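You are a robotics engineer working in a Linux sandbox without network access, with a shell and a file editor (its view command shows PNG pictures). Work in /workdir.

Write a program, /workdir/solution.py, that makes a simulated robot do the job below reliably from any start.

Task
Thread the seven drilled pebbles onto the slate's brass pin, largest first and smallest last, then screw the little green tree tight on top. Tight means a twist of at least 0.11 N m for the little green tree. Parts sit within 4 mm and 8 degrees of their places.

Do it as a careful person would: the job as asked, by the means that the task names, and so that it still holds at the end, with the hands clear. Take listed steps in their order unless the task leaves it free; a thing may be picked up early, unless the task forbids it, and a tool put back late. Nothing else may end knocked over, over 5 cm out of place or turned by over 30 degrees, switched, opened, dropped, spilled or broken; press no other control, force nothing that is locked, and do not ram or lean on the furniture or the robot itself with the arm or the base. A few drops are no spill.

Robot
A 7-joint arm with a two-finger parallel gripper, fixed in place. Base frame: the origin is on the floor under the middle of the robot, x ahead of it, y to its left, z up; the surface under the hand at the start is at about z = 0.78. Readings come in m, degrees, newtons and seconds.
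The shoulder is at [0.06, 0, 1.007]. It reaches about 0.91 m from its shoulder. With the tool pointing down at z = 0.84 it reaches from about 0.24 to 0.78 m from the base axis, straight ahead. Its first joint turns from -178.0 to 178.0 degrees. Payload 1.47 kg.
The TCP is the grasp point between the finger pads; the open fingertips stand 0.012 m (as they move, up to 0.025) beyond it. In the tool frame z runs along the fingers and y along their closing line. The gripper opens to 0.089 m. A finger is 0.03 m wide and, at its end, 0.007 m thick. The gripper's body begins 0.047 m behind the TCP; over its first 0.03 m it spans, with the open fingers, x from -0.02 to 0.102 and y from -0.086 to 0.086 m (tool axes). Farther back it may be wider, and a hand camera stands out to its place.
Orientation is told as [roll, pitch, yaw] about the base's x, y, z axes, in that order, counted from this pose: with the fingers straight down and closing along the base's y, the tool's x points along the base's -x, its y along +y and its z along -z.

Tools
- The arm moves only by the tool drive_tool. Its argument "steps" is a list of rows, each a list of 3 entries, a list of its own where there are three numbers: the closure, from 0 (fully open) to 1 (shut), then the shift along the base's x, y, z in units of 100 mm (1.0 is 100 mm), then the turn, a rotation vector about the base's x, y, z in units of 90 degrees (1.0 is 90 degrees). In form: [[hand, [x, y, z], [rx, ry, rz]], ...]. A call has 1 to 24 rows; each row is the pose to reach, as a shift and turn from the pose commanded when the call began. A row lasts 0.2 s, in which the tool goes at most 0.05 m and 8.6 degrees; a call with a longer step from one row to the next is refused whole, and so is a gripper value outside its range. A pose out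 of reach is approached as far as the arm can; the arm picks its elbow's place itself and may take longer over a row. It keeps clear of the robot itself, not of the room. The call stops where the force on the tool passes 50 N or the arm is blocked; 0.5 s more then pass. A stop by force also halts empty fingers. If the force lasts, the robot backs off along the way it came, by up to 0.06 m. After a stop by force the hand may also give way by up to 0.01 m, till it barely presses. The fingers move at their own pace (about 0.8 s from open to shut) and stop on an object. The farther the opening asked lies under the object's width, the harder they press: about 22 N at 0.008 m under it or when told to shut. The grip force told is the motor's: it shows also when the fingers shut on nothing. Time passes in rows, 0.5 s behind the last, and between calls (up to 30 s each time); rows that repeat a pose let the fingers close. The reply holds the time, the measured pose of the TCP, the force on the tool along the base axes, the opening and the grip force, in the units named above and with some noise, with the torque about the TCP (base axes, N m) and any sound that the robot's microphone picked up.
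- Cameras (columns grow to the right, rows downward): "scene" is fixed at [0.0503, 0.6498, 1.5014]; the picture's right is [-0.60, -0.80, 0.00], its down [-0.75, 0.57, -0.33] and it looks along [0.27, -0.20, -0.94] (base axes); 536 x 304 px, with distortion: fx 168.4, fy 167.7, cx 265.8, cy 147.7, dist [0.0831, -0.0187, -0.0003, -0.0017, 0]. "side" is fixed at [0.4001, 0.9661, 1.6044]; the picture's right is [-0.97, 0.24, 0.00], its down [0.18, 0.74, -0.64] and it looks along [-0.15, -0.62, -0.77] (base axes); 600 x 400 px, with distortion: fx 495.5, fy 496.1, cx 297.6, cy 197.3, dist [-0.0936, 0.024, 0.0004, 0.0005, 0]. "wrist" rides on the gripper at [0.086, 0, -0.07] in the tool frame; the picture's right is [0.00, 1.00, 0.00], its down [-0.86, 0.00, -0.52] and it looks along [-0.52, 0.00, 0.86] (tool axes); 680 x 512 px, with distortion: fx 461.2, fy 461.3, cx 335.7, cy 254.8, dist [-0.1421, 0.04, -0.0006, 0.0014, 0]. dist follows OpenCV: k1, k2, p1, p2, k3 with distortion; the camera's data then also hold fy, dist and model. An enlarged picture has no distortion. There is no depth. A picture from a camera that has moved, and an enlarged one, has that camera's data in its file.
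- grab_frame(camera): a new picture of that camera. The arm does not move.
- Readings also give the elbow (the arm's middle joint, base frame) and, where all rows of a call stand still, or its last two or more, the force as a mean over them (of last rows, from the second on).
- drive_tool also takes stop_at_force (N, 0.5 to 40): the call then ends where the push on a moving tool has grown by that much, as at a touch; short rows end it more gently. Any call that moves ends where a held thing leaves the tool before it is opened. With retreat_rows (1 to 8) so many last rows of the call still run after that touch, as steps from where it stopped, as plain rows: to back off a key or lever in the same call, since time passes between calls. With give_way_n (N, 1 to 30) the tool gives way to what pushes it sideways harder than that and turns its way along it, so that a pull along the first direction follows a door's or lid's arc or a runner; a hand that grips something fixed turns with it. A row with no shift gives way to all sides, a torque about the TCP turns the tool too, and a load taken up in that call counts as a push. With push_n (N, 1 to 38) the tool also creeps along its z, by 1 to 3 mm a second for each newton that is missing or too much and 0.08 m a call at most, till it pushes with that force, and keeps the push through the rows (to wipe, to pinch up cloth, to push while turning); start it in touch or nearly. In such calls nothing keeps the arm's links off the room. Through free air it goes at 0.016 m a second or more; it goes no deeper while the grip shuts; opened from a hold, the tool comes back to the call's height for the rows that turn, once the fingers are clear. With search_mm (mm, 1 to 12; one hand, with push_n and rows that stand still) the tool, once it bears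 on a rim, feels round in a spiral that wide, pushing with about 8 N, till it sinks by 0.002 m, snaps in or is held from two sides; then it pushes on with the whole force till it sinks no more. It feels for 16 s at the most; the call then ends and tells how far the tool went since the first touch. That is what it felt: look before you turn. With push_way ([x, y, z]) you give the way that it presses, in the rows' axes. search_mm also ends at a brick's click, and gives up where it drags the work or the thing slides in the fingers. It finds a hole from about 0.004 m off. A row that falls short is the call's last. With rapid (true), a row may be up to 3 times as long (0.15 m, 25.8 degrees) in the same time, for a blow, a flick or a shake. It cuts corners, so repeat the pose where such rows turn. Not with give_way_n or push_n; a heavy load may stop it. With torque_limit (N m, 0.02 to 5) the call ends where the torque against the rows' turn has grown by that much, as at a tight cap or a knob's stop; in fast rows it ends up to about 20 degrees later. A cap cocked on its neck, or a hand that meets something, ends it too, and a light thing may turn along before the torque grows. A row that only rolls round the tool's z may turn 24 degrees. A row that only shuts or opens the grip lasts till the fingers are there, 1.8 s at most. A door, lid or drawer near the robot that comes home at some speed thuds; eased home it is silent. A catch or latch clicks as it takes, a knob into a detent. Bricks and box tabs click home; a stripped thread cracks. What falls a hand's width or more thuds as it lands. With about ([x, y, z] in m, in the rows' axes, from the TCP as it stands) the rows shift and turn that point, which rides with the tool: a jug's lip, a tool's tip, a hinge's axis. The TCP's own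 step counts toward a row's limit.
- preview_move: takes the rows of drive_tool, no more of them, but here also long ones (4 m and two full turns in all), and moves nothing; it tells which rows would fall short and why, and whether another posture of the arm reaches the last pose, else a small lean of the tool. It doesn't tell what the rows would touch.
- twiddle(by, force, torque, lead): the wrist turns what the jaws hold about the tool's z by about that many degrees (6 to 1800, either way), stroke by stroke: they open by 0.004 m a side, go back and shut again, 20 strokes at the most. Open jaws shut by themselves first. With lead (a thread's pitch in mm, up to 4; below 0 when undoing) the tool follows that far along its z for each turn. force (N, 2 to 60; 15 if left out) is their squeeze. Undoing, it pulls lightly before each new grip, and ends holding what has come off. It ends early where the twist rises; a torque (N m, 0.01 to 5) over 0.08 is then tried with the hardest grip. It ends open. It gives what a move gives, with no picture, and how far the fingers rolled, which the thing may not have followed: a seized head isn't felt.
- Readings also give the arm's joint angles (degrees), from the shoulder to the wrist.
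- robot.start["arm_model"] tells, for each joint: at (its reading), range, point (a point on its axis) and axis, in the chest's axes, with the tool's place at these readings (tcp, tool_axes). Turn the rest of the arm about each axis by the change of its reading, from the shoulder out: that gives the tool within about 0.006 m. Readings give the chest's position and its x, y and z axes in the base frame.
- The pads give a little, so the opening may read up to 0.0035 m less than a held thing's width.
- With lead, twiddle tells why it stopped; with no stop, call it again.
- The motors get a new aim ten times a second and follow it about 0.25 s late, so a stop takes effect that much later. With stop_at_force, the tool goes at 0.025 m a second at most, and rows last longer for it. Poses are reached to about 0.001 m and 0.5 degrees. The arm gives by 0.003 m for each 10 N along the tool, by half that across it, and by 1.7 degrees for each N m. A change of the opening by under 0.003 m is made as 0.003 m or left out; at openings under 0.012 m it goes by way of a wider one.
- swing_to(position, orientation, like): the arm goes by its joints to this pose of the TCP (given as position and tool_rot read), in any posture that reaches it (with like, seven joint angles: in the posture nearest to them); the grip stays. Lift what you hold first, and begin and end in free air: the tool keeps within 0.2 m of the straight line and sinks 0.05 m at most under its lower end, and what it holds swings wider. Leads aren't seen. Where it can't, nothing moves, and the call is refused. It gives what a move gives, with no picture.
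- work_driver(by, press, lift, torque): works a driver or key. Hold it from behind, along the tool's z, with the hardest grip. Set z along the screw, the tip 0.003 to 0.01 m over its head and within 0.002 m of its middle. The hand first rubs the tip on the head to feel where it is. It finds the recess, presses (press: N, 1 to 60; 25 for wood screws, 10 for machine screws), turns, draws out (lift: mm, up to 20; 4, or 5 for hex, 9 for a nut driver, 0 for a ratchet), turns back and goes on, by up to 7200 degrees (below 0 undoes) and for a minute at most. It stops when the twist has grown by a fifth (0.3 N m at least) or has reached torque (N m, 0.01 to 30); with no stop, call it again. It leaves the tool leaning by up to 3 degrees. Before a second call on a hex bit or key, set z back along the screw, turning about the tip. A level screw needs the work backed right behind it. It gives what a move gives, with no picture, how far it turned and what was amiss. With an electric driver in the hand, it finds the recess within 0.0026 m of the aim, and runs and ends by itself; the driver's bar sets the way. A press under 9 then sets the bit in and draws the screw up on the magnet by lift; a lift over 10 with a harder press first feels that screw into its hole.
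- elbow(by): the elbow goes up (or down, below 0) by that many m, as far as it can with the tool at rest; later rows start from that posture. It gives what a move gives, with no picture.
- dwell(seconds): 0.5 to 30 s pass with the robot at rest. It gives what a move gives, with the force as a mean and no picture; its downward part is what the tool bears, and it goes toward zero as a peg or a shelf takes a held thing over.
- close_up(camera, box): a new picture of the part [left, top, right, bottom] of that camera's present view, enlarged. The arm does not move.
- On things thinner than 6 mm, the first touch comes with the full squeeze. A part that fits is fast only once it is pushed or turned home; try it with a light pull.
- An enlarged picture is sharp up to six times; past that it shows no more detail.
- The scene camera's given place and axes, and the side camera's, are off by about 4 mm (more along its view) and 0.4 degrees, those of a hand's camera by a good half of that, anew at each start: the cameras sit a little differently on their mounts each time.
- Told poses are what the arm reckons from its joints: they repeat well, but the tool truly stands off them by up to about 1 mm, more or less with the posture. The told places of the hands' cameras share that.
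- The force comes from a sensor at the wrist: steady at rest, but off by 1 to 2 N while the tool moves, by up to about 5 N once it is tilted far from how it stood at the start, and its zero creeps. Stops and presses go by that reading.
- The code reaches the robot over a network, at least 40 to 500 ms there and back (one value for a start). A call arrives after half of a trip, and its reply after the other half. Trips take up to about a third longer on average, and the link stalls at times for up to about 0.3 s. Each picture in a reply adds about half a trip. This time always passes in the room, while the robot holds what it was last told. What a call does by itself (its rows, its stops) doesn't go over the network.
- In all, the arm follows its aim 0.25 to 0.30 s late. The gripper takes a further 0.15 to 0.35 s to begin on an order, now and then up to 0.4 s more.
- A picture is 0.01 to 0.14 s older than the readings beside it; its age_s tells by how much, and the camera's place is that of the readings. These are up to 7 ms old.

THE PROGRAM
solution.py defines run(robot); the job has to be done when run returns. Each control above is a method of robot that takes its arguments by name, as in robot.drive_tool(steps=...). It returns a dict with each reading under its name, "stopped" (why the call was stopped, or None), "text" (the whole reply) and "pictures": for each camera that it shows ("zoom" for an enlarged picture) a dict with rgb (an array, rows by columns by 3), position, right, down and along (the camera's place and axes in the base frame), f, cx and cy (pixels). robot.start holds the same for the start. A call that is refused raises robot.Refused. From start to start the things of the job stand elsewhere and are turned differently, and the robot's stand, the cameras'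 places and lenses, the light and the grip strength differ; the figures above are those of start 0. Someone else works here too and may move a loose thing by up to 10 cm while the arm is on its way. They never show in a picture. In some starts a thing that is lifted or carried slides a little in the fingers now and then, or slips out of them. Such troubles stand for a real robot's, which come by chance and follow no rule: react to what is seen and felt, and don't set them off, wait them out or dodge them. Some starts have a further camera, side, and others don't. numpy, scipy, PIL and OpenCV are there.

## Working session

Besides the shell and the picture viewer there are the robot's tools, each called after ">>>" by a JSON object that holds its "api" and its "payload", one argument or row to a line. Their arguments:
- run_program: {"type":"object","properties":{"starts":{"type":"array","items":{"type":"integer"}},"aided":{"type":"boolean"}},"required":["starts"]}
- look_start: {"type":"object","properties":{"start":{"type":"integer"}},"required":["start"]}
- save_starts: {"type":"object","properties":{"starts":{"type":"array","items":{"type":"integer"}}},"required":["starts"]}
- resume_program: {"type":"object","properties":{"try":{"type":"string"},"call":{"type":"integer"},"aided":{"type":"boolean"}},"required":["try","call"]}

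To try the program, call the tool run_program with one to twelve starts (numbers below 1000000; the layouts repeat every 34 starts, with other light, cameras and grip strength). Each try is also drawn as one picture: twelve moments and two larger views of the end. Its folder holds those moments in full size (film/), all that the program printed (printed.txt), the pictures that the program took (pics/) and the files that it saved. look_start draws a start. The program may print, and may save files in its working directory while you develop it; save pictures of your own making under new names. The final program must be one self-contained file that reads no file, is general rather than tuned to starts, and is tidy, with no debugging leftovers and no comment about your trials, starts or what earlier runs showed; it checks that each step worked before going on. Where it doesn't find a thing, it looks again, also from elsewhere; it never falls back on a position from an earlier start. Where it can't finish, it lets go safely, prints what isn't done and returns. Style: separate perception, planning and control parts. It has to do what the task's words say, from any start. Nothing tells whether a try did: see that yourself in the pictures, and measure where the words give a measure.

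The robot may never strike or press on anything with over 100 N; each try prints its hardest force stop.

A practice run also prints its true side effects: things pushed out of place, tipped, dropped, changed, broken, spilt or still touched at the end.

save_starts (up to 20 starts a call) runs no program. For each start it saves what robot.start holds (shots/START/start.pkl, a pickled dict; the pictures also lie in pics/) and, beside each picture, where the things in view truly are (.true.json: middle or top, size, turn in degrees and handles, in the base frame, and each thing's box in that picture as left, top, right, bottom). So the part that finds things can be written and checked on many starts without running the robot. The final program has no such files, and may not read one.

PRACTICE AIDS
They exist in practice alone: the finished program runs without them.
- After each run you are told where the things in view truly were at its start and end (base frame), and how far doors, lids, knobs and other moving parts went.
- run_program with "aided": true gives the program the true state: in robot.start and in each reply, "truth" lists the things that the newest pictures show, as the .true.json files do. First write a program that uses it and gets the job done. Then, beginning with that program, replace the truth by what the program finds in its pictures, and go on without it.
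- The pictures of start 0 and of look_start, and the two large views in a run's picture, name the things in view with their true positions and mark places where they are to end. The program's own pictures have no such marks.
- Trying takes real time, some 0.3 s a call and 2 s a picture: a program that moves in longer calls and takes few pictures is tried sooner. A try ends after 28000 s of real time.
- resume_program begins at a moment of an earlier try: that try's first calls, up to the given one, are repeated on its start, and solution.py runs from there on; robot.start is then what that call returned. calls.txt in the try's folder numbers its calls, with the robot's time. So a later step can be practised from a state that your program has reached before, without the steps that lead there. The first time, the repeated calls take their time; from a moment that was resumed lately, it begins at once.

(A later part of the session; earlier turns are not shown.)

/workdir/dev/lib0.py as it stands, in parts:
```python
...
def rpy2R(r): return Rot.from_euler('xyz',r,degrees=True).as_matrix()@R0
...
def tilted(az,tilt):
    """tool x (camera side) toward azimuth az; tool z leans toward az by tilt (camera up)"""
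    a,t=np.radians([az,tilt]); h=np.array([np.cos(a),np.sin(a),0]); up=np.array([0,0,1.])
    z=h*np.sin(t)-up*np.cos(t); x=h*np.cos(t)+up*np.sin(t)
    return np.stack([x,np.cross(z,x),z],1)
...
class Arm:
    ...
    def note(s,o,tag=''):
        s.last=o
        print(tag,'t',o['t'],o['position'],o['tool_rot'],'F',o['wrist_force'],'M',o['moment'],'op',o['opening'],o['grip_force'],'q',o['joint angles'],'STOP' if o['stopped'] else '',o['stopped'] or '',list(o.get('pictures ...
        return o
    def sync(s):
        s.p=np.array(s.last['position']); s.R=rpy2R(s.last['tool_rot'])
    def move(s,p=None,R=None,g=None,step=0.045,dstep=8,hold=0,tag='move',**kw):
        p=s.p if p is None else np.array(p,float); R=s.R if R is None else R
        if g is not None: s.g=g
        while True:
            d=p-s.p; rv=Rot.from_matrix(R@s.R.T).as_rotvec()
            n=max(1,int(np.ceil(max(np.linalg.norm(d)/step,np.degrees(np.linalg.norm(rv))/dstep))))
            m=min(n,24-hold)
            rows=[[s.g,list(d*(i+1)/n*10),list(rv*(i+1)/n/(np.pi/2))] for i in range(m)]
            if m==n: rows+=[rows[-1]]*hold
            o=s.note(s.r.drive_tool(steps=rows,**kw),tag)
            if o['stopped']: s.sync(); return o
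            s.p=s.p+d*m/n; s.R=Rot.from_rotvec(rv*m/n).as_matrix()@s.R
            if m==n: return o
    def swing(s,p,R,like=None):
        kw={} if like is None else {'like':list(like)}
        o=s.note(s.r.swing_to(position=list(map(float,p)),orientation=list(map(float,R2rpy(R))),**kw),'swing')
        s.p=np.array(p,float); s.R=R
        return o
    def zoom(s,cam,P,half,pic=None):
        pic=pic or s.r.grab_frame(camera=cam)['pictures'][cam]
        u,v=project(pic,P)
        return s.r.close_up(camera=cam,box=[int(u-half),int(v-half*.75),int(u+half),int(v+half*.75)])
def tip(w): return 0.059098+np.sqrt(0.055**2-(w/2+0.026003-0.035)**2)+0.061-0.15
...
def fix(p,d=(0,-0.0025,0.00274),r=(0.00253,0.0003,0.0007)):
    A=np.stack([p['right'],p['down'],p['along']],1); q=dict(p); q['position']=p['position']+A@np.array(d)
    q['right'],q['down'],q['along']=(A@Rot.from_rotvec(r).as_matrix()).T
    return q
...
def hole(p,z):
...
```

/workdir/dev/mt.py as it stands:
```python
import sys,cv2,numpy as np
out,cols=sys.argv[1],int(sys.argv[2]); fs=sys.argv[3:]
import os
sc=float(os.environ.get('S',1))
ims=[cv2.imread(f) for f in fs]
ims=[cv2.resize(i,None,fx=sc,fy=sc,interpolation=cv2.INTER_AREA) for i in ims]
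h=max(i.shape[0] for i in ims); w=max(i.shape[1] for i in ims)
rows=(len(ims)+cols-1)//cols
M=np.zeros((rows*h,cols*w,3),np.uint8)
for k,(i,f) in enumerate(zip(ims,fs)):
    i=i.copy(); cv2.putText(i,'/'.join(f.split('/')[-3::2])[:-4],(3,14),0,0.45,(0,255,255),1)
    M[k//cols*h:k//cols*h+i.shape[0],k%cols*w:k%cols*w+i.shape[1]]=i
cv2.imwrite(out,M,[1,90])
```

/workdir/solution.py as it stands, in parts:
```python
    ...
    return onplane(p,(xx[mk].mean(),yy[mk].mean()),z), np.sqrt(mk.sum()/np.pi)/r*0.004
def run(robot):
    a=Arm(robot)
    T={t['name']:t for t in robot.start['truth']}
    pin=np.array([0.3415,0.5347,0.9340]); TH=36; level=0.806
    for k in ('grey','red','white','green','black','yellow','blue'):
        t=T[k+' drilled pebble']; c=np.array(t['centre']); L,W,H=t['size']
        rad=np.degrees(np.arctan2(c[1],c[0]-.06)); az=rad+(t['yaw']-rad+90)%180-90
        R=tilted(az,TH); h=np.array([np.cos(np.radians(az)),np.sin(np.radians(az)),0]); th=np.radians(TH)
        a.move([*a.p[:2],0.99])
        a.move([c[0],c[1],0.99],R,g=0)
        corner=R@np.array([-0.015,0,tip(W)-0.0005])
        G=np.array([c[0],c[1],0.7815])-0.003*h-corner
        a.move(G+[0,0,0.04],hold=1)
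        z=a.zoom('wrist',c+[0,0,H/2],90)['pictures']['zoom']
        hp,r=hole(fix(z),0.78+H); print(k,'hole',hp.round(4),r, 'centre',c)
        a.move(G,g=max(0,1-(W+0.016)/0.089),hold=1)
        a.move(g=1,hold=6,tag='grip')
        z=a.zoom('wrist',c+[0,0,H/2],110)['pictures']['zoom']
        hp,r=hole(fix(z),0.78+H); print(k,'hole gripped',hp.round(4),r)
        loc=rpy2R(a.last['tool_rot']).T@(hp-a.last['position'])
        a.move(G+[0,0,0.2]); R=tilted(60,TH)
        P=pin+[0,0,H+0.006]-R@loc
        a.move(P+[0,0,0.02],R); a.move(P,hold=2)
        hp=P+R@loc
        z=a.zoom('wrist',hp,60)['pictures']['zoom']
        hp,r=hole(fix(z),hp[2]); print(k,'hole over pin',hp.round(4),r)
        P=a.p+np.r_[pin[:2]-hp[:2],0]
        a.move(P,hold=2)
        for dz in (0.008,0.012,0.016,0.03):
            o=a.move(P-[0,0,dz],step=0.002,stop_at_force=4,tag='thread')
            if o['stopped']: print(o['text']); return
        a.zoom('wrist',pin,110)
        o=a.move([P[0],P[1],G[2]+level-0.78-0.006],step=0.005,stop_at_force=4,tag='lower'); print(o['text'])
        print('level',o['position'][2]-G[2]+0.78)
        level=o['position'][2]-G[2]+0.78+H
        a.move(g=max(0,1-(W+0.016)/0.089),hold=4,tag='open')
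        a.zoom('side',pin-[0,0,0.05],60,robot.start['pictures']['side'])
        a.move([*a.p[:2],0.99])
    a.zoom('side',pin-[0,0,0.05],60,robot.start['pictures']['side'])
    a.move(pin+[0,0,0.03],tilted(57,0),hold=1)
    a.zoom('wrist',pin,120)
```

```bash
cd /workdir; python3 - <<'E'
s=open('dev/lib0.py').read()
a=s.index("    def move(s,"); b=s.index("    def swing(")
s=s[:a]+'''    def ht(s):
        y=s.R[:,1]; az=np.degrees(np.arctan2(y[0],-y[1])); rad=np.degrees(np.arctan2(s.p[1],s.p[0]-.06))
        az=rad+(az-rad+180)%360-180
        h=np.array([np.cos(np.radians(az)),np.sin(np.radians(az)),0])
        return np.array([az,np.degrees(np.arctan2(s.R[:,2]@h,-s.R[2,2]))])
    def move(s,p=None,R=None,g=None,step=0.045,dstep=7.5,hold=0,tag='move',off=(0,0,0),**kw):
        """R=(az,tilt); p is the place of the tool point off"""
        off=np.array(off,float); p0=s.p+s.R@off
        p=p0 if p is None else np.array(p,float); h0=s.ht(); h1=h0 if R is None else np.array(R,float)
        if g is not None: s.g=g
        n=max(1,int(np.ceil(max(np.linalg.norm(p-p0)/step,np.linalg.norm(h1-h0)/dstep))))
        poses=[]
        for i in range(1,n+1):
            Ri=tilted(*(h0+(h1-h0)*i/n)); poses.append((p0+(p-p0)*i/n-Ri@off,Ri))
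        poses+=[poses[-1]]*hold
        while poses:
            part,poses=poses[:24],poses[24:]
            rows=[[s.g,list((q-s.p)*10),list(Rot.from_matrix(Q@s.R.T).as_rotvec()/(np.pi/2))] for q,Q in part]
            o=s.note(s.r.drive_tool(steps=rows,**kw),tag)
            s.p,s.R=part[-1]
            if o['stopped']: s.sync(); return o
            if np.linalg.norm(s.p-o['position'])>0.004 or Rot.from_matrix(rpy2R(o['tool_rot'])@s.R.T).magnitude()>0.03:
                print('SHORT',o['text']); s.sync(); return o
        return o
'''+s[b:]
s=s.replace("box=[int(u-half),int(v-half*.75),int(u+half),int(v+half*.75)]","box=[max(0,int(u-half)),max(0,int(v-half*.75)),min(pic['rgb'].shape[1],int(u+half)),min(pic['rgb'].shape[0],int(v+half*.75))]")
old=open('solution.py').read(); run=old[old.index('def run(robot)'):]
run=run.replace("a.move([c[0],c[1],0.99],R,g=0)","a.move([c[0],c[1],0.99],(az,TH),g=0)").replace("a.move(P+[0,0,0.02],R)","a.move(P+[0,0,0.02],(60,TH))").replace("tilted(57,0)","(57,0)")
open('dev/lib0.py','w').write(s); open('dev/run1.py','w').write(run); open('solution.py','w').write(s+run)
E
```

```text
(no output)
```

>>> {"api": "run_program", "payload": {
  "starts": [0],
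  "aided": true
}}

```text
start 0: the program ran to its end; ended at 29 s after 20 calls; force stops 0; side effects: cairn base is still touched; picture: runs/007_start0/film.png
truly, at the start (base frame, m): slate cairn base middle [0.343, 0.536, 0.857], turned -32.0 degrees; grey drilled pebble middle [0.439, 0.32, 0.789], turned 143.0 degrees; red drilled pebble middle [0.204, 0.445, 0.789], turned -32.0 degrees; white drilled pebble middle [0.05, 0.635, 0.789], turned 159.0 degrees; green drilled pebble middle [0.482, 0.444, 0.788], turned -79.0 degrees; black drilled pebble middle [0.562, 0.309, 0.788], turned 27.0 degrees; yellow drilled pebble middle [0.176, 0.53, 0.788], turned 52.0 degrees; blue drilled pebble middle [0.176, 0.623, 0.788], turned -94.0 degrees; little green tree middle [0.335, 0.29, 0.799], turned 116.0 degrees; tree pendant in its resin mould middle [0.672, 0.396, 0.786], turned -45.0 degrees; pliers middle [0.663, 0.498, 0.788], turned 45.0 degrees
truly, at the end (base frame, m): 
truly, parts that move: coiler crank turns from 0 (shut) to 360 (open) degrees: 0 at the start, 0 to 0 on the way, 0 at the end; bead scale tare button slides from 0 (shut) to 2 (open) mm: -0 at the start, -0 to -0 on the way, -0 at the end
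] F [0.2, -0.1, -0.2] M [0.0, 0.0, 0.01] op 0.0719 0.1 q [25.5, 24.4, 30.0, 120.4, -60.6, 58.2, 133.4]   []
grip t 14.5 [0.4364, 0.322, 0.8076] [0.1, 35.8, 143.1] F [0.2, 0.7, -0.1] M [-0.03, 0.0, -0.01] op 0.0564 21.9 q [25.5, 24.4, 30.0, 120.4, -60.5, 58.2, 133.4]   []
grey hole gripped [0.4392 0.3193 0.799 ] 0.004075914577695387
move t 16.8 [0.4359, 0.322, 1.0073] [0.0, 35.9, 143.1] F [0.4, 0.3, 0.0] M [-0.04, 0.05, -0.04] op 0.0 2.4 q [22.6, 3.7, 34.1, 112.0, -40.1, 72.5, 108.7] STOP stopped in row 5: the held thing left the tool; the commanded pose is now the measured one []
move t 20.0 [0.3387, 0.5315, 0.9882] [0.2, 35.9, -120.0] F [-0.1, -0.4, 0.2] M [0.03, 0.0, 0.02] op 0.0 17.1 q [24.6, 6.2, 37.7, 123.0, -16.1, 16.8, 15.0]   []
move t 21.2 [0.3391, 0.5315, 0.9677] [0.2, 35.9, -120.1] F [-0.4, -0.2, -0.1] M [0.02, -0.05, -0.02] op 0.0 17.6 q [26.2, 8.4, 35.5, 124.1, -21.6, 13.9, 19.4]   []
grey hole over pin [0.3299 0.5375 0.959 ] 0.004472459381657057
move t 22.7 [0.3504, 0.5283, 0.9678] [0.2, 35.9, -120.2] F [-0.3, -0.2, 0.2] M [0.01, -0.04, -0.01] op 0.0 17.9 q [24.9, 9.0, 35.8, 123.6, -20.1, 13.9, 16.9]   []
thread t 24.3 [0.3511, 0.5284, 0.9594] [0.2, 35.9, -120.2] F [0.0, -0.2, 0.1] M [0.0, 0.0, 0.01] op 0.0 17.4 q [25.8, 9.9, 34.6, 123.9, -22.3, 12.8, 18.7]   []
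thread t 25.6 [0.3507, 0.5285, 0.9563] [0.2, 35.9, -120.1] F [-0.1, -0.2, 0.3] M [0.0, 0.0, 0.01] op 0.0 17.6 q [26.3, 10.3, 34.1, 124.0, -23.2, 12.4, 19.4]   []
thread t 26.8 [0.3507, 0.5287, 0.9517] [0.2, 35.9, -120.2] F [0.0, -0.4, 0.2] M [0.02, 0.01, 0.03] op 0.0 17.0 q [26.9, 10.8, 33.3, 124.1, -24.4, 11.9, 20.4]   []
thread t 28.5 [0.3509, 0.5291, 0.9489] [0.2, 35.9, -120.2] F [-0.2, -0.1, 1.0] M [0.0, -0.03, -0.01] op 0.0 17.2 q [27.3, 11.2, 32.7, 124.1, -25.4, 11.5, 21.2] STOP stopped in row 5: the force on the tool changed by as much as was asked; the commanded pose now lies on the row's line, as far along as the tool got []
t: 28.5
position: [0.3509, 0.5291, 0.9489]
tool_rot: [0.2, 35.9, -120.2]
wrist_force: [-0.2, -0.1, 1.0]
moment: [0.0, -0.03, -0.01]
opening: 0.0
grip_force: 17.2
joint angles: [27.3, 11.2, 32.7, 124.1, -25.4, 11.5, 21.2]
elbow: [0.1361, 0.071, 1.286]
joints allow a turn about the tool's z of: [210.0, -220.0]
chest position: [0.0, -0.0001, 1.007]
chest axes: [[1.0, 0.0, 0.0], [0.0, 1.0, 0.0], [0.0, 0.0, 1.0]]
stopped in row 5: the force on the tool changed by as much as was asked; the commanded pose now lies on the row's line, as far along as the tool got
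```

View /workdir/runs/007_start0/film.png

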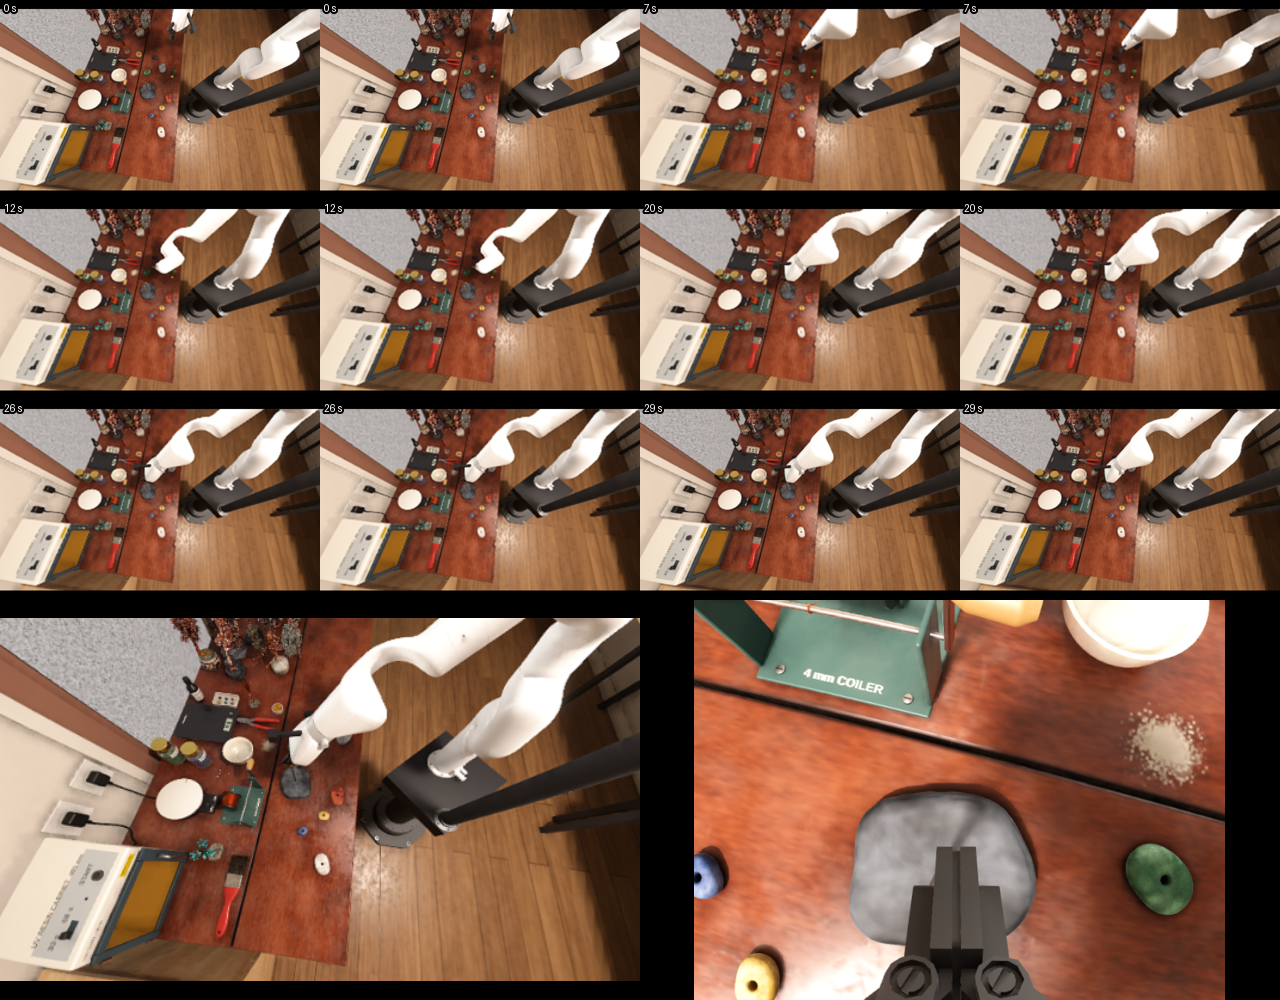

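```bash
cd /workdir; head -8 runs/007_start0/printed.txt; ls runs/007_start0/film; python3 dev/mt.py dev/a.jpg 3 $(ls runs/007_start0/pics/0[01]*{wrist,zoom}.png | sort | tail -n +2 | head -6)
```

```text
move t 1.0 [0.4279, 0.2211, 0.9896] [-0.1, 0.1, 0.0] F [-0.4, 0.0, 0.0] M [0.0, -0.06, 0.01] op 0.0887 0.0 q [46.2, -8.7, -14.4, 122.3, -2.4, 66.3, -147.1]   []
move t 6.6 [0.4372, 0.3001, 0.9903] [0.1, 29.0, -173.3] F [0.0, -0.2, -0.1] M [0.03, 0.0, 0.02] op 0.0887 0.1 q [22.7, -13.7, 20.0, 135.7, -21.4, 35.4, 51.6]   []
move t 8.4 [0.4395, 0.3198, 0.9909] [-0.4, 36.3, 142.8] F [-0.1, 0.2, 0.0] M [-0.01, -0.01, 0.0] op 0.0887 0.0 q [20.5, 4.8, 35.8, 113.7, -41.9, 70.5, 110.8]   []
move t 10.1 [0.4365, 0.3215, 0.8474] [0.1, 35.8, 143.1] F [0.0, 0.4, -0.1] M [-0.06, 0.0, -0.03] op 0.0887 0.0 q [23.8, 19.2, 32.1, 120.5, -55.8, 60.1, 128.3]   []
grey hole [0.439  0.3195 0.799 ] 0.003934980925738724 centre [0.439 0.32  0.789]
move t 11.9 [0.4363, 0.3219, 0.8075] [0.1, 35.8, 143.1] F [0.2, -0.1, -0.2] M [0.0, 0.0, 0.01] op 0.0719 0.1 q [25.5, 24.4, 30.0, 120.4, -60.6, 58.2, 133.4]   []
grip t 14.5 [0.4364, 0.322, 0.8076] [0.1, 35.8, 143.1] F [0.2, 0.7, -0.1] M [-0.03, 0.0, -0.01] op 0.0564 21.9 q [25.5, 24.4, 30.0, 120.4, -60.5, 58.2, 133.4]   []
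grey hole gripped [0.4392 0.3193 0.799 ] 0.004075914577695387
00_0s.png
01_0s.png
02_7s.png
03_7s.png
04_12s.png
05_12s.png
06_20s.png
07_20s.png
08_26s.png
09_26s.png
10_29s.png
11_29s.png
```

View /workdir/dev/a.jpg

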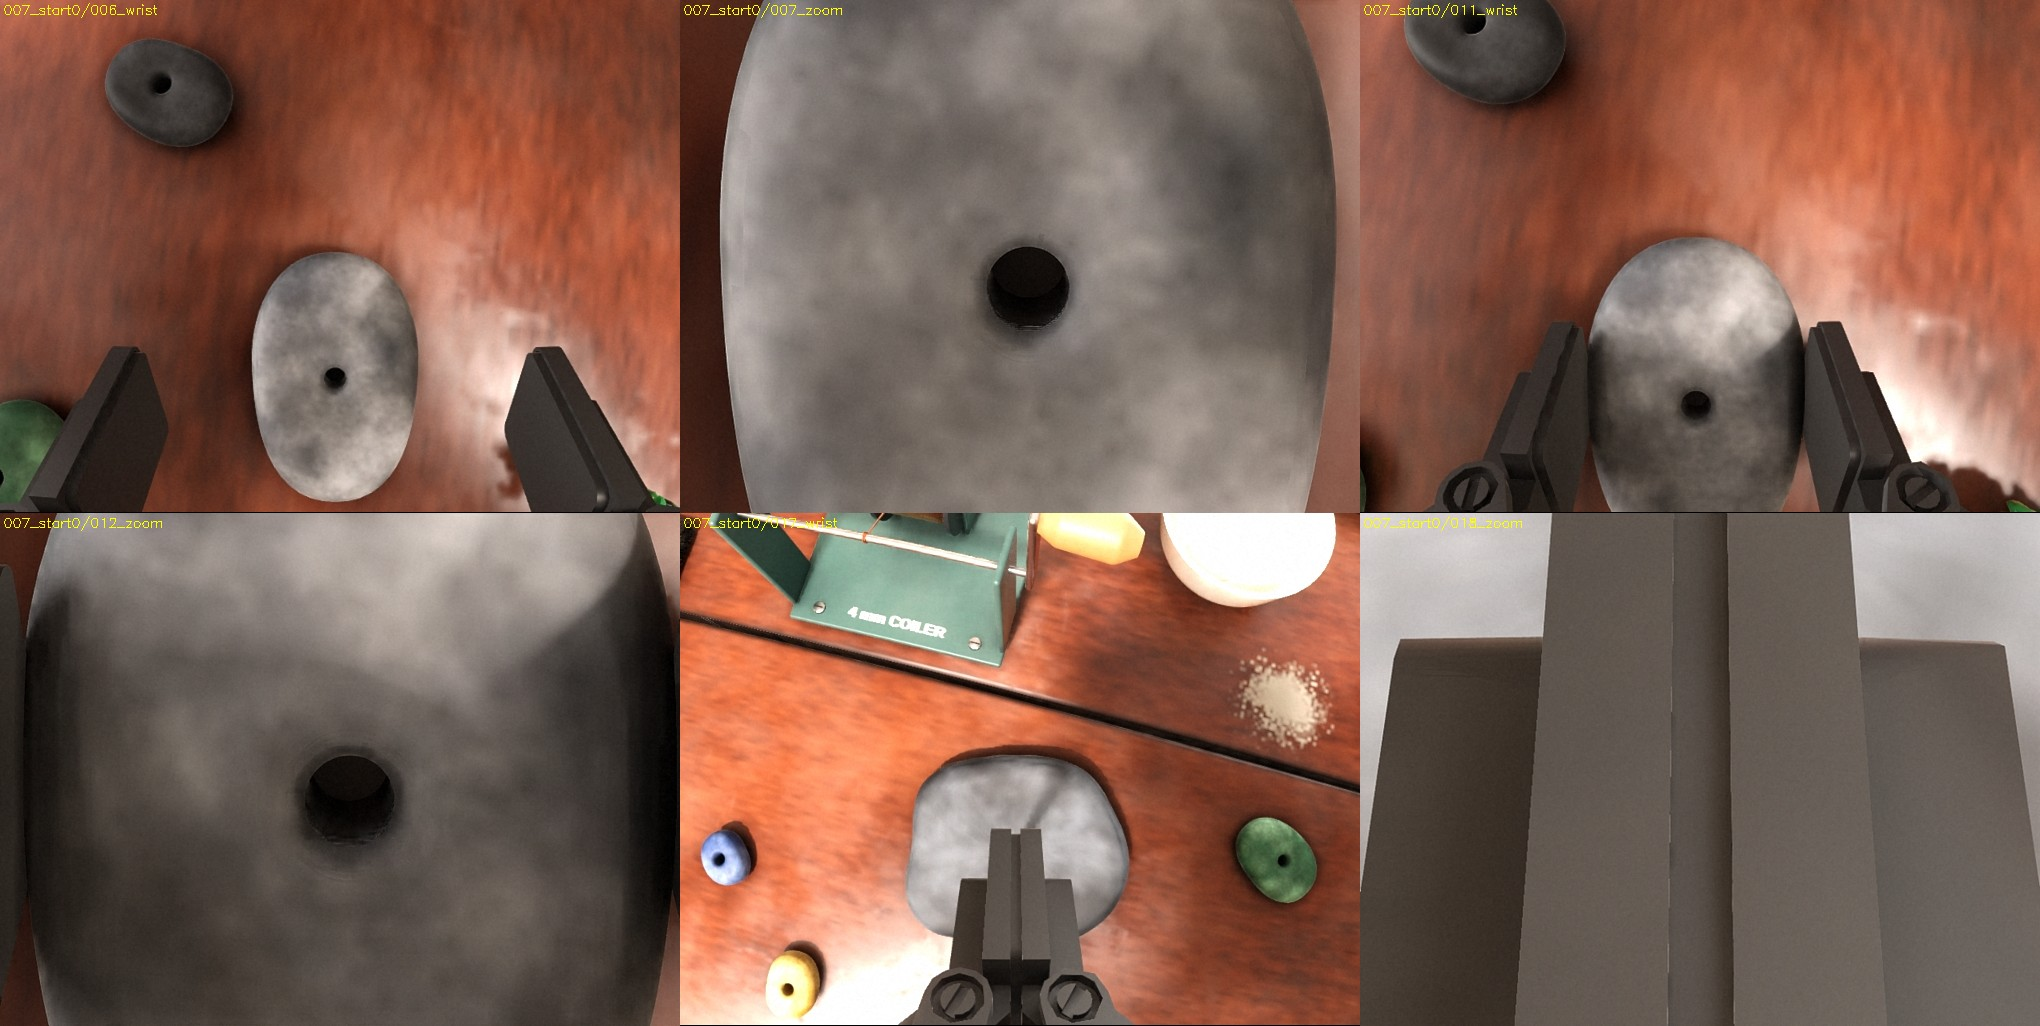

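```bash
cd /workdir; cat runs/007_start0/calls.txt | head -12; cat dev/lib0.py > solution.py; cat >> solution.py <<'E'
def run(robot):
    a=Arm(robot); a.g=1
    side=robot.grab_frame(camera='side')['pictures']['side']
    c=np.array([0.439,0.32,0.79])
    a.zoom('side',c,50,side)
    for dz,st in ((0.003,0.002),(0.005,0.002),(0.01,0.005),(0.02,0.01),(0.04,0.02),(0.08,0.04)):
        o=a.move(a.p+[0,0,dz],step=st,hold=2)
        o=a.zoom('side',a.p-[0,0,0.018],50,side)
        print([t for t in o['truth'] if 'grey' in t['name']])
E
```

```text
1 1.0 s drive_tool
2 6.6 s drive_tool
3 8.4 s drive_tool
4 10.1 s drive_tool
5 10.1 s grab_frame
6 10.2 s close_up
7 11.9 s drive_tool
8 14.5 s drive_tool
9 14.6 s grab_frame
10 14.7 s close_up
11 16.8 s drive_tool
12 20.0 s drive_tool
```

>>> {"api": "resume_program", "payload": {
  "try": "runs/007_start0",
  "call": 8,
  "aided": true
}}

```text
start 0: the program ran to its end; ended at 25 s after 14 calls; force stops 0; side effects: none; picture: runs/008_start0/film.png
truly, at the start (base frame, m): slate cairn base middle [0.343, 0.536, 0.857], turned -32.0 degrees; grey drilled pebble middle [0.439, 0.32, 0.789], turned 143.0 degrees; red drilled pebble middle [0.204, 0.445, 0.789], turned -32.0 degrees; white drilled pebble middle [0.05, 0.635, 0.789], turned 159.0 degrees; green drilled pebble middle [0.482, 0.444, 0.788], turned -79.0 degrees; black drilled pebble middle [0.562, 0.309, 0.788], turned 27.0 degrees; yellow drilled pebble middle [0.176, 0.53, 0.788], turned 52.0 degrees; blue drilled pebble middle [0.176, 0.623, 0.788], turned -94.0 degrees; little green tree middle [0.335, 0.29, 0.799], turned 116.0 degrees; tree pendant in its resin mould middle [0.672, 0.396, 0.786], turned -45.0 degrees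; pliers middle [0.663, 0.498, 0.788], turned 45.0 degrees
truly, at the end (base frame, m): slate cairn base middle [0.343, 0.536, 0.857], turned -32.0 degrees; grey drilled pebble middle [0.439, 0.324, 0.789], turned 141.0 degrees; red drilled pebble middle [0.204, 0.445, 0.789], turned -32.0 degrees; white drilled pebble middle [0.05, 0.635, 0.789], turned 159.0 degrees; green drilled pebble middle [0.482, 0.444, 0.788], turned -79.0 degrees; black drilled pebble middle [0.562, 0.309, 0.788], turned 27.0 degrees; yellow drilled pebble middle [0.176, 0.53, 0.788], turned 52.0 degrees; blue drilled pebble middle [0.176, 0.623, 0.788], turned -94.0 degrees; little green tree middle [0.335, 0.29, 0.799], turned 116.0 degrees; tree pendant in its resin mould middle [0.672, 0.396, 0.786], turned -45.0 degrees; pliers middle [0.663, 0.498, 0.788], turned 45.0 degrees; coiler crank middle [0.419, 0.649, 0.899], turned to 0.0 degrees (shut 0.0, open 360.0); bead dish middle [0.565, 0.637, 0.806], turned -45.0 degrees; half-twisted copper tree middle [0.753, 0.463, 0.845], turned -45.0 degrees; bead scale tare button middle [0.752, 0.569, 0.799], slid to -0.0 (shut 0.0, open 0.002)
truly, parts that move: coiler crank turns from 0 (shut) to 360 (open) degrees: 0 at the start, 0 to 0 on the way, 0 at the end; bead scale tare button slides from 0 (shut) to 2 (open) mm: -0 at the start, -0 to -0 on the way, -0 at the end
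move t 16.2 [0.436, 0.3218, 0.81] [0.1, 35.8, 143.1] F [-0.1, 0.1, -2.0] M [-0.02, -0.02, 0.0] op 0.0564 21.8 q [25.4, 24.0, 30.1, 120.5, -60.2, 58.2, 133.0]   []
[{'name': 'grey drilled pebble', 'centre': [0.438, 0.32, 0.792], 'size': [0.085, 0.056, 0.019], 'yaw': 143.0, 'tilt': 0, 'foot_top_z': [0.783, 0.802]}]
move t 18.0 [0.4366, 0.3222, 0.8155] [0.1, 35.8, 143.1] F [0.0, -0.2, -1.9] M [0.03, -0.01, 0.02] op 0.0564 22.4 q [25.2, 23.3, 30.3, 120.4, -59.6, 58.5, 132.3]   []
[{'name': 'grey drilled pebble', 'centre': [0.439, 0.321, 0.797], 'size': [0.085, 0.056, 0.019], 'yaw': 143.0, 'tilt': 0, 'foot_top_z': [0.788, 0.807]}]
move t 19.7 [0.4363, 0.3224, 0.8256] [0.1, 35.8, 143.1] F [-0.1, -0.1, -1.7] M [0.02, 0.0, 0.01] op 0.0564 22.0 q [25.0, 22.0, 30.8, 120.5, -58.3, 59.0, 131.0]   []
[{'name': 'grey drilled pebble', 'centre': [0.439, 0.321, 0.807], 'size': [0.085, 0.056, 0.019], 'yaw': 143.0, 'tilt': 0, 'foot_top_z': [0.798, 0.817]}]
move t 21.4 [0.4367, 0.3214, 0.8452] [0.1, 35.8, 143.1] F [-0.1, 0.1, -2.2] M [-0.03, -0.04, 0.0] op 0.0564 21.2 q [24.4, 19.3, 31.5, 120.5, -55.9, 59.8, 128.5]   []
[{'name': 'grey drilled pebble', 'centre': [0.439, 0.32, 0.827], 'size': [0.085, 0.056, 0.019], 'yaw': 143.0, 'tilt': 0, 'foot_top_z': [0.817, 0.837]}]
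move t 23.2 [0.4369, 0.322, 0.8857] [0.1, 35.8, 143.1] F [0.0, 0.2, -1.9] M [-0.02, -0.01, -0.01] op 0.0564 22.4 q [23.5, 14.4, 32.7, 119.7, -51.0, 62.2, 123.1]   []
[{'name': 'grey drilled pebble', 'centre': [0.439, 0.32, 0.868], 'size': [0.085, 0.056, 0.019], 'yaw': 143.0, 'tilt': 0, 'foot_top_z': [0.858, 0.877]}]
move t 24.9 [0.4363, 0.3223, 0.9652] [0.0, 36.0, 142.9] F [0.1, 0.0, -0.3] M [-0.01, -0.01, 0.0] op 0.0012 0.9 q [22.9, 6.8, 33.8, 115.4, -43.3, 68.6, 113.6] STOP stopped in row 4: the held thing left the tool; the commanded pose is now the measured one []
[{'name': 'grey drilled pebble', 'centre': [0.439, 0.324, 0.789], 'size': [0.085, 0.056, 0.019], 'yaw': 141.0, 'tilt': 0, 'foot_top_z': [0.78, 0.799]}]
```

```bash
cd /workdir; cat > dev/run1.py <<'E'
def run(robot):
    a=Arm(robot)
    T={t['name']:t for t in robot.start['truth']}
    pin=np.array([0.3415,0.5347,0.9340]); TH=36; level=0.806
    todo=['grey','red','white','green','black','yellow','blue']
    side=robot.grab_frame(camera='side')['pictures']['side']
    for attempt in range(12):
        if not todo: break
        k=todo[0]
        T={t['name']:t for t in robot.grab_frame(camera='side')['truth']}
        t=T[k+' drilled pebble']; c=np.array(t['centre']); L,W,H=t['size']
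        rad=np.degrees(np.arctan2(c[1],c[0]-.06)); az=rad+(t['yaw']-rad+90)%180-90
        R=tilted(az,TH); h=np.array([np.cos(np.radians(az)),np.sin(np.radians(az)),0]); th=np.radians(TH)
        a.move([*a.p[:2],0.99])
        a.move([c[0],c[1],0.99],(az,TH),g=0)
        corner=R@np.array([-0.015,0,tip(W)-0.0005])
        G=np.array([c[0],c[1],0.7815])-0.003*h-corner
        a.move(G+[0,0,0.04],hold=1)
        a.move(G,g=max(0,1-(W+0.016)/0.089),hold=1)
        a.move(g=1,hold=6,tag='grip')
        z=a.zoom('wrist',c+[0,0,H/2],110)['pictures']['zoom']
        hp,r=hole(fix(z),0.78+H); print(k,'hole gripped',hp.round(4),r)
        loc=rpy2R(a.last['tool_rot']).T@(hp-a.last['position'])
        if a.move(G+[0,0,0.2])['stopped']: continue
        R=tilted(60,TH)
        P=pin+[0,0,H+0.006]-R@loc
        if a.move(P+[0,0,0.02],(60,TH))['stopped']: continue
        a.move(P,hold=2)
        hp=P+R@loc
        o=a.zoom('wrist',hp,60); z=o['pictures']['zoom']; print([t for t in o['truth'] if k in t['name']])
        hp,r=hole(fix(z),hp[2]); print(k,'hole over pin',hp.round(4),r)
        P=a.p.copy()
        for dz in (0.008,0.012,0.016,0.03):
            o=a.move(P-[0,0,dz],step=0.002,stop_at_force=4,tag='thread')
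            if o['stopped']: print(o['text']); return
        a.zoom('wrist',pin,110)
        o=a.move([P[0],P[1],G[2]+level-0.78-0.006],step=0.005,stop_at_force=4,tag='lower')
        print('level',o['position'][2]-G[2]+0.78)
        level=o['position'][2]-G[2]+0.78+H
        a.move(g=max(0,1-(W+0.016)/0.089),hold=4,tag='open')
        o=a.zoom('side',pin-[0,0,0.05],60,side); print([t for t in o['truth'] if k in t['name'] or 'slate' in t['name']])
        a.move([*a.p[:2],0.99]); todo.pop(0)
    a.zoom('side',pin-[0,0,0.05],60,side)
    a.move(pin+[0,0,0.03],(57,0),hold=1)
    a.zoom('wrist',pin,120)
E
cat dev/lib0.py dev/run1.py > solution.py
```

```text
(no output)
```

>>> {"api": "run_program", "payload": {
  "starts": [0],
  "aided": true
}}

```text
start 0: the program ran to its end; ended at 27 s after 19 calls; force stops 0; side effects: cairn grey is still touched; picture: runs/009_start0/film.png
truly, at the start (base frame, m): slate cairn base middle [0.343, 0.536, 0.857], turned -32.0 degrees; grey drilled pebble middle [0.439, 0.32, 0.789], turned 143.0 degrees; red drilled pebble middle [0.204, 0.445, 0.789], turned -32.0 degrees; white drilled pebble middle [0.05, 0.635, 0.789], turned 159.0 degrees; green drilled pebble middle [0.482, 0.444, 0.788], turned -79.0 degrees; black drilled pebble middle [0.562, 0.309, 0.788], turned 27.0 degrees; yellow drilled pebble middle [0.176, 0.53, 0.788], turned 52.0 degrees; blue drilled pebble middle [0.176, 0.623, 0.788], turned -94.0 degrees; little green tree middle [0.335, 0.29, 0.799], turned 116.0 degrees; tree pendant in its resin mould middle [0.672, 0.396, 0.786], turned -45.0 degrees; pliers middle [0.663, 0.498, 0.788], turned 45.0 degrees
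truly, at the end (base frame, m): slate cairn base middle [0.343, 0.536, 0.857], turned -32.0 degrees; grey drilled pebble middle [0.341, 0.533, 0.93], turned -120.0 degrees; red drilled pebble middle [0.204, 0.445, 0.789], turned -32.0 degrees; white drilled pebble middle [0.05, 0.635, 0.789], turned 159.0 degrees; green drilled pebble middle [0.482, 0.444, 0.788], turned -79.0 degrees; black drilled pebble middle [0.562, 0.309, 0.788], turned 27.0 degrees; yellow drilled pebble middle [0.176, 0.53, 0.788], turned 52.0 degrees; blue drilled pebble middle [0.176, 0.623, 0.788], turned -94.0 degrees; little green tree middle [0.335, 0.29, 0.799], turned 116.0 degrees; coiler crank middle [0.419, 0.649, 0.899], turned to 0.0 degrees (shut 0.0, open 360.0); coiler reel middle [0.408, 0.762, 0.82], turned to 0.0 degrees (shut 0.0, open 360.0); bead dish middle [0.565, 0.637, 0.806], turned -45.0 degrees; pliers middle [0.663, 0.498, 0.788], turned 45.0 degrees; lid of the jar of blue glass beads middle [0.633, 0.767, 0.869], turned -45.0 degrees; turquoise sapling set in fresh resin middle [0.296, 0.888, 0.83], turned -45.0 degrees; tree pendant in its resin mould middle [0.672, 0.396, 0.786], turned -45.0 degrees
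truly, parts that move: coiler crank turns from 0 (shut) to 360 (open) degrees: 0 at the start, 0 to 0 on the way, 0 at the end; bead scale tare button slides from 0 (shut) to 2 (open) mm: -0 at the start, -0 to -0 on the way, -0 at the end; coiler reel turns from 0 (shut) to 360 (open) degrees: 0 at the start, 0 to 0 on the way, 0 at the end
  []
move t 11.7 [0.4364, 0.3222, 0.8076] [-0.2, 36.2, 142.7] F [-0.1, 0.1, -0.3] M [-0.03, -0.04, 0.01] op 0.0719 0.1 q [25.0, 24.7, 30.8, 120.3, -61.2, 58.7, 134.1]   []
grip t 14.3 [0.4364, 0.3222, 0.8076] [-0.2, 36.2, 142.8] F [-0.1, 0.4, 0.1] M [-0.01, -0.01, 0.01] op 0.0564 21.8 q [25.0, 24.7, 30.8, 120.3, -61.2, 58.7, 134.1]   []
grey hole gripped [0.4394 0.3195 0.799 ] 0.004034356216799606
move t 16.3 [0.4363, 0.3216, 1.0074] [0.0, 36.1, 142.8] F [0.3, 0.1, -1.8] M [-0.02, 0.03, -0.02] op 0.0564 21.9 q [21.9, 3.9, 34.9, 111.9, -40.4, 72.8, 109.1]   []
move t 19.5 [0.3394, 0.5314, 0.9882] [-0.3, 35.9, -120.1] F [-0.3, 0.0, -2.0] M [0.02, -0.04, -0.01] op 0.0564 21.5 q [23.6, 6.3, 38.7, 123.0, -14.8, 16.6, 13.7]   []
move t 20.7 [0.3387, 0.5312, 0.9679] [-0.3, 35.9, -120.3] F [-0.2, 0.0, -1.7] M [-0.02, -0.03, -0.02] op 0.0564 21.7 q [25.3, 8.4, 36.5, 124.2, -20.3, 13.8, 18.2]   []
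[{'name': 'grey drilled pebble', 'centre': [0.34, 0.533, 0.949], 'size': [0.085, 0.056, 0.019], 'yaw': -120.0, 'tilt': 0, 'foot_top_z': [0.94, 0.959]}]
grey hole over pin [0.3404 0.5332 0.959 ] 0.003227585801513735
thread t 22.6 [0.3395, 0.5315, 0.9604] [-0.3, 36.0, -120.3] F [0.1, 0.6, 0.2] M [0.0, 0.0, 0.0] op 0.0564 22.3 q [26.2, 9.3, 35.3, 124.5, -22.5, 12.7, 20.0]   []
thread t 23.8 [0.3396, 0.5318, 0.9561] [-0.3, 36.1, -120.2] F [1.0, 2.1, -0.4] M [0.08, -0.04, 0.01] op 0.0564 21.9 q [26.8, 9.8, 34.5, 124.7, -23.9, 12.0, 21.1]   []
thread t 25.1 [0.3393, 0.5317, 0.9522] [-0.2, 36.1, -120.2] F [1.6, 2.1, -0.4] M [0.1, -0.04, 0.03] op 0.0564 22.0 q [27.4, 10.2, 33.8, 124.8, -25.2, 11.5, 22.2]   []
thread t 26.6 [0.3393, 0.5317, 0.9481] [-0.3, 36.3, -120.3] F [0.9, 2.3, -2.7] M [0.05, -0.01, 0.01] op 0.0564 21.4 q [28.0, 10.6, 33.0, 125.0, -26.5, 10.7, 23.3] STOP stopped in row 5: the force on the tool changed by as much as was asked; the commanded pose now lies on the row's line, as far along as the tool got []
t: 26.6
position: [0.3393, 0.5317, 0.9481]
tool_rot: [-0.3, 36.3, -120.3]
wrist_force: [0.9, 2.3, -2.7]
moment: [0.05, -0.01, 0.01]
opening: 0.0564
grip_force: 21.4
joint angles: [28.0, 10.6, 33.0, 125.0, -26.5, 10.7, 23.3]
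elbow: [0.1321, 0.071, 1.2871]
joints allow a turn about the tool's z of: [210.0, -230.0]
chest position: [0.0, 0.0, 1.007]
chest axes: [[1.0, 0.0, 0.0], [0.0, 1.0, -0.0001], [0.0, 0.0001, 1.0]]
stopped in row 5: the force on the tool changed by as much as was asked; the commanded pose now lies on the row's line, as far along as the tool got
```

```bash
cd /workdir; cat runs/009_start0/calls.txt; ls runs/009_start0/pics/*.png; python3 dev/mt.py dev/a.jpg 2 $(ls runs/009_start0/pics/0[01]*{wrist,zoom}.png | sort | tail -n 4)
```

```text
1 0.1 s grab_frame
2 0.2 s grab_frame
3 1.3 s drive_tool
4 6.7 s drive_tool
5 8.5 s drive_tool
6 10.1 s drive_tool
7 11.7 s drive_tool
8 14.3 s drive_tool
9 14.4 s grab_frame
10 14.5 s close_up
11 16.3 s drive_tool
12 19.5 s drive_tool
13 20.7 s drive_tool
14 20.8 s grab_frame
15 20.9 s close_up
16 22.6 s drive_tool
17 23.8 s drive_tool
18 25.1 s drive_tool
19 26.6 s drive_tool
runs/009_start0/pics/000_scene.png
runs/009_start0/pics/000_side.png
runs/009_start0/pics/000_wrist.png
runs/009_start0/pics/001_side.png
runs/009_start0/pics/002_side.png
runs/009_start0/pics/011_wrist.png
runs/009_start0/pics/012_zoom.png
runs/009_start0/pics/017_wrist.png
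runs/009_start0/pics/018_zoom.png
```

View /workdir/dev/a.jpg

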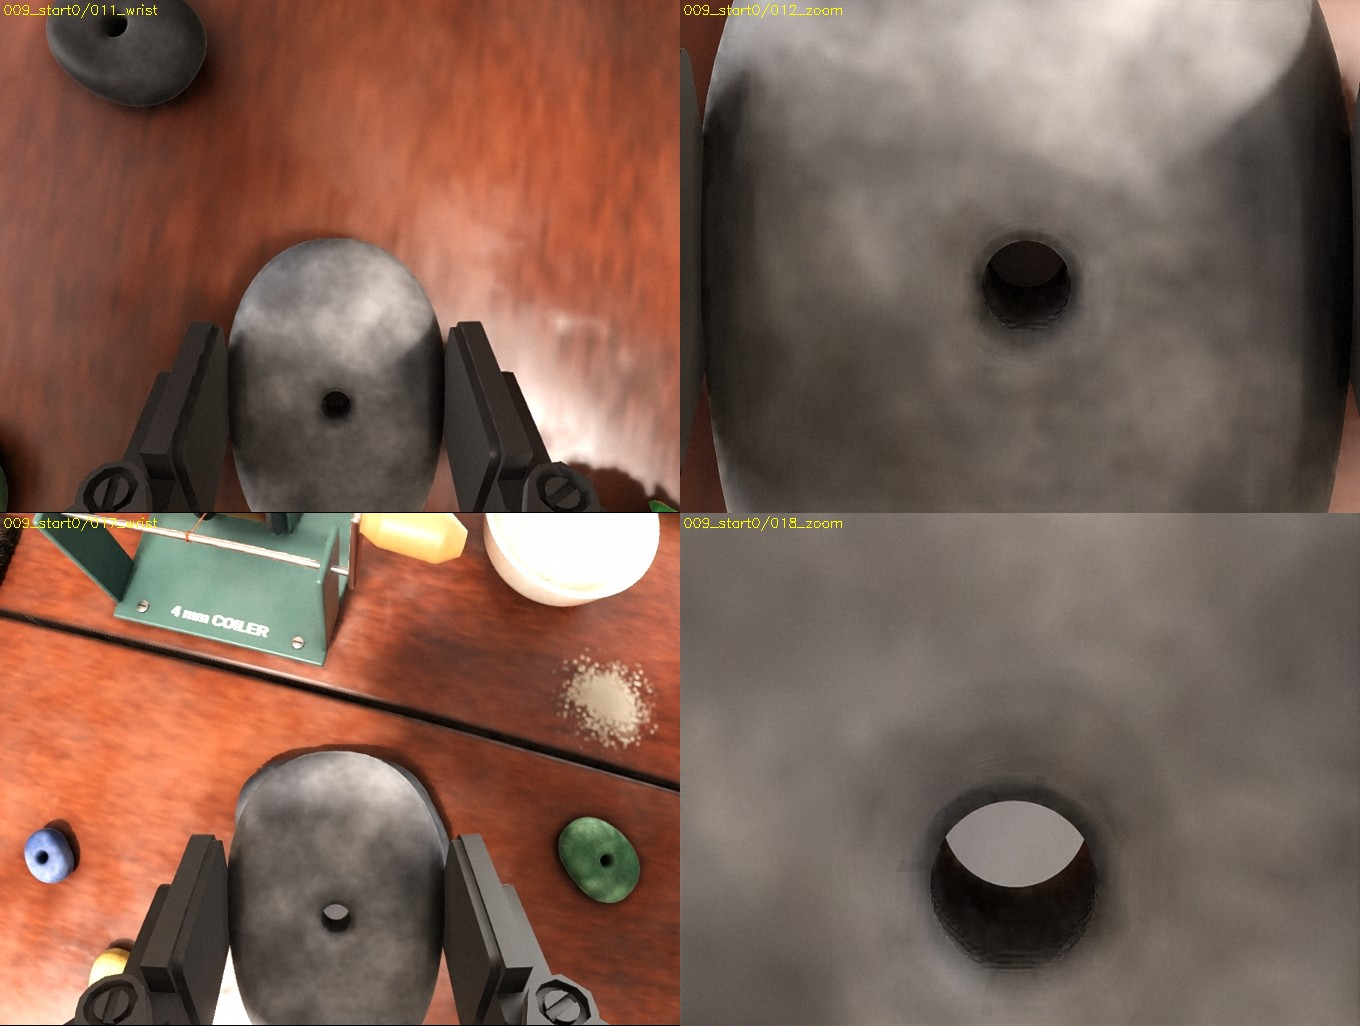

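```bash
cd /workdir; cat dev/lib0.py > solution.py; cat >> solution.py <<'E'
def run(robot):
    a=Arm(robot); a.g=1
    side=robot.grab_frame(camera='side')['pictures']['side']
    P=a.p+[0.0008,0.0015,0]
    a.move(P,hold=3)
    P=P-[0,0,0.008]
    a.move(P,hold=3,step=0.002)
    for d in ((0.5,0),(1,0),(1.5,0),(0,0),(-.5,0),(-1,0),(-1.5,0),(0,0),(0,.5),(0,1),(0,1.5),(0,0),(0,-.5),(0,-1),(0,-1.5),(0,0)):
        a.move(P+np.r_[d,0]/1000,hold=3,tag=str(d))
    a.zoom('wrist',[0.3415,0.5347,0.934],80)
    for z in (0.92,0.90,0.88,0.86,0.85,0.84,0.835,0.83,0.82):
        o=a.move([P[0],P[1],z],step=0.005,stop_at_force=5,hold=2,tag='down')
        if o['stopped']: break
    o=a.zoom('side',[0.3415,0.5347,0.88],70,side); print([t for t in o['truth'] if 'grey' in t['name'] or 'slate' in t['name']])
    robot.grab_frame(camera='wrist')
E
```

```text
(no output)
```

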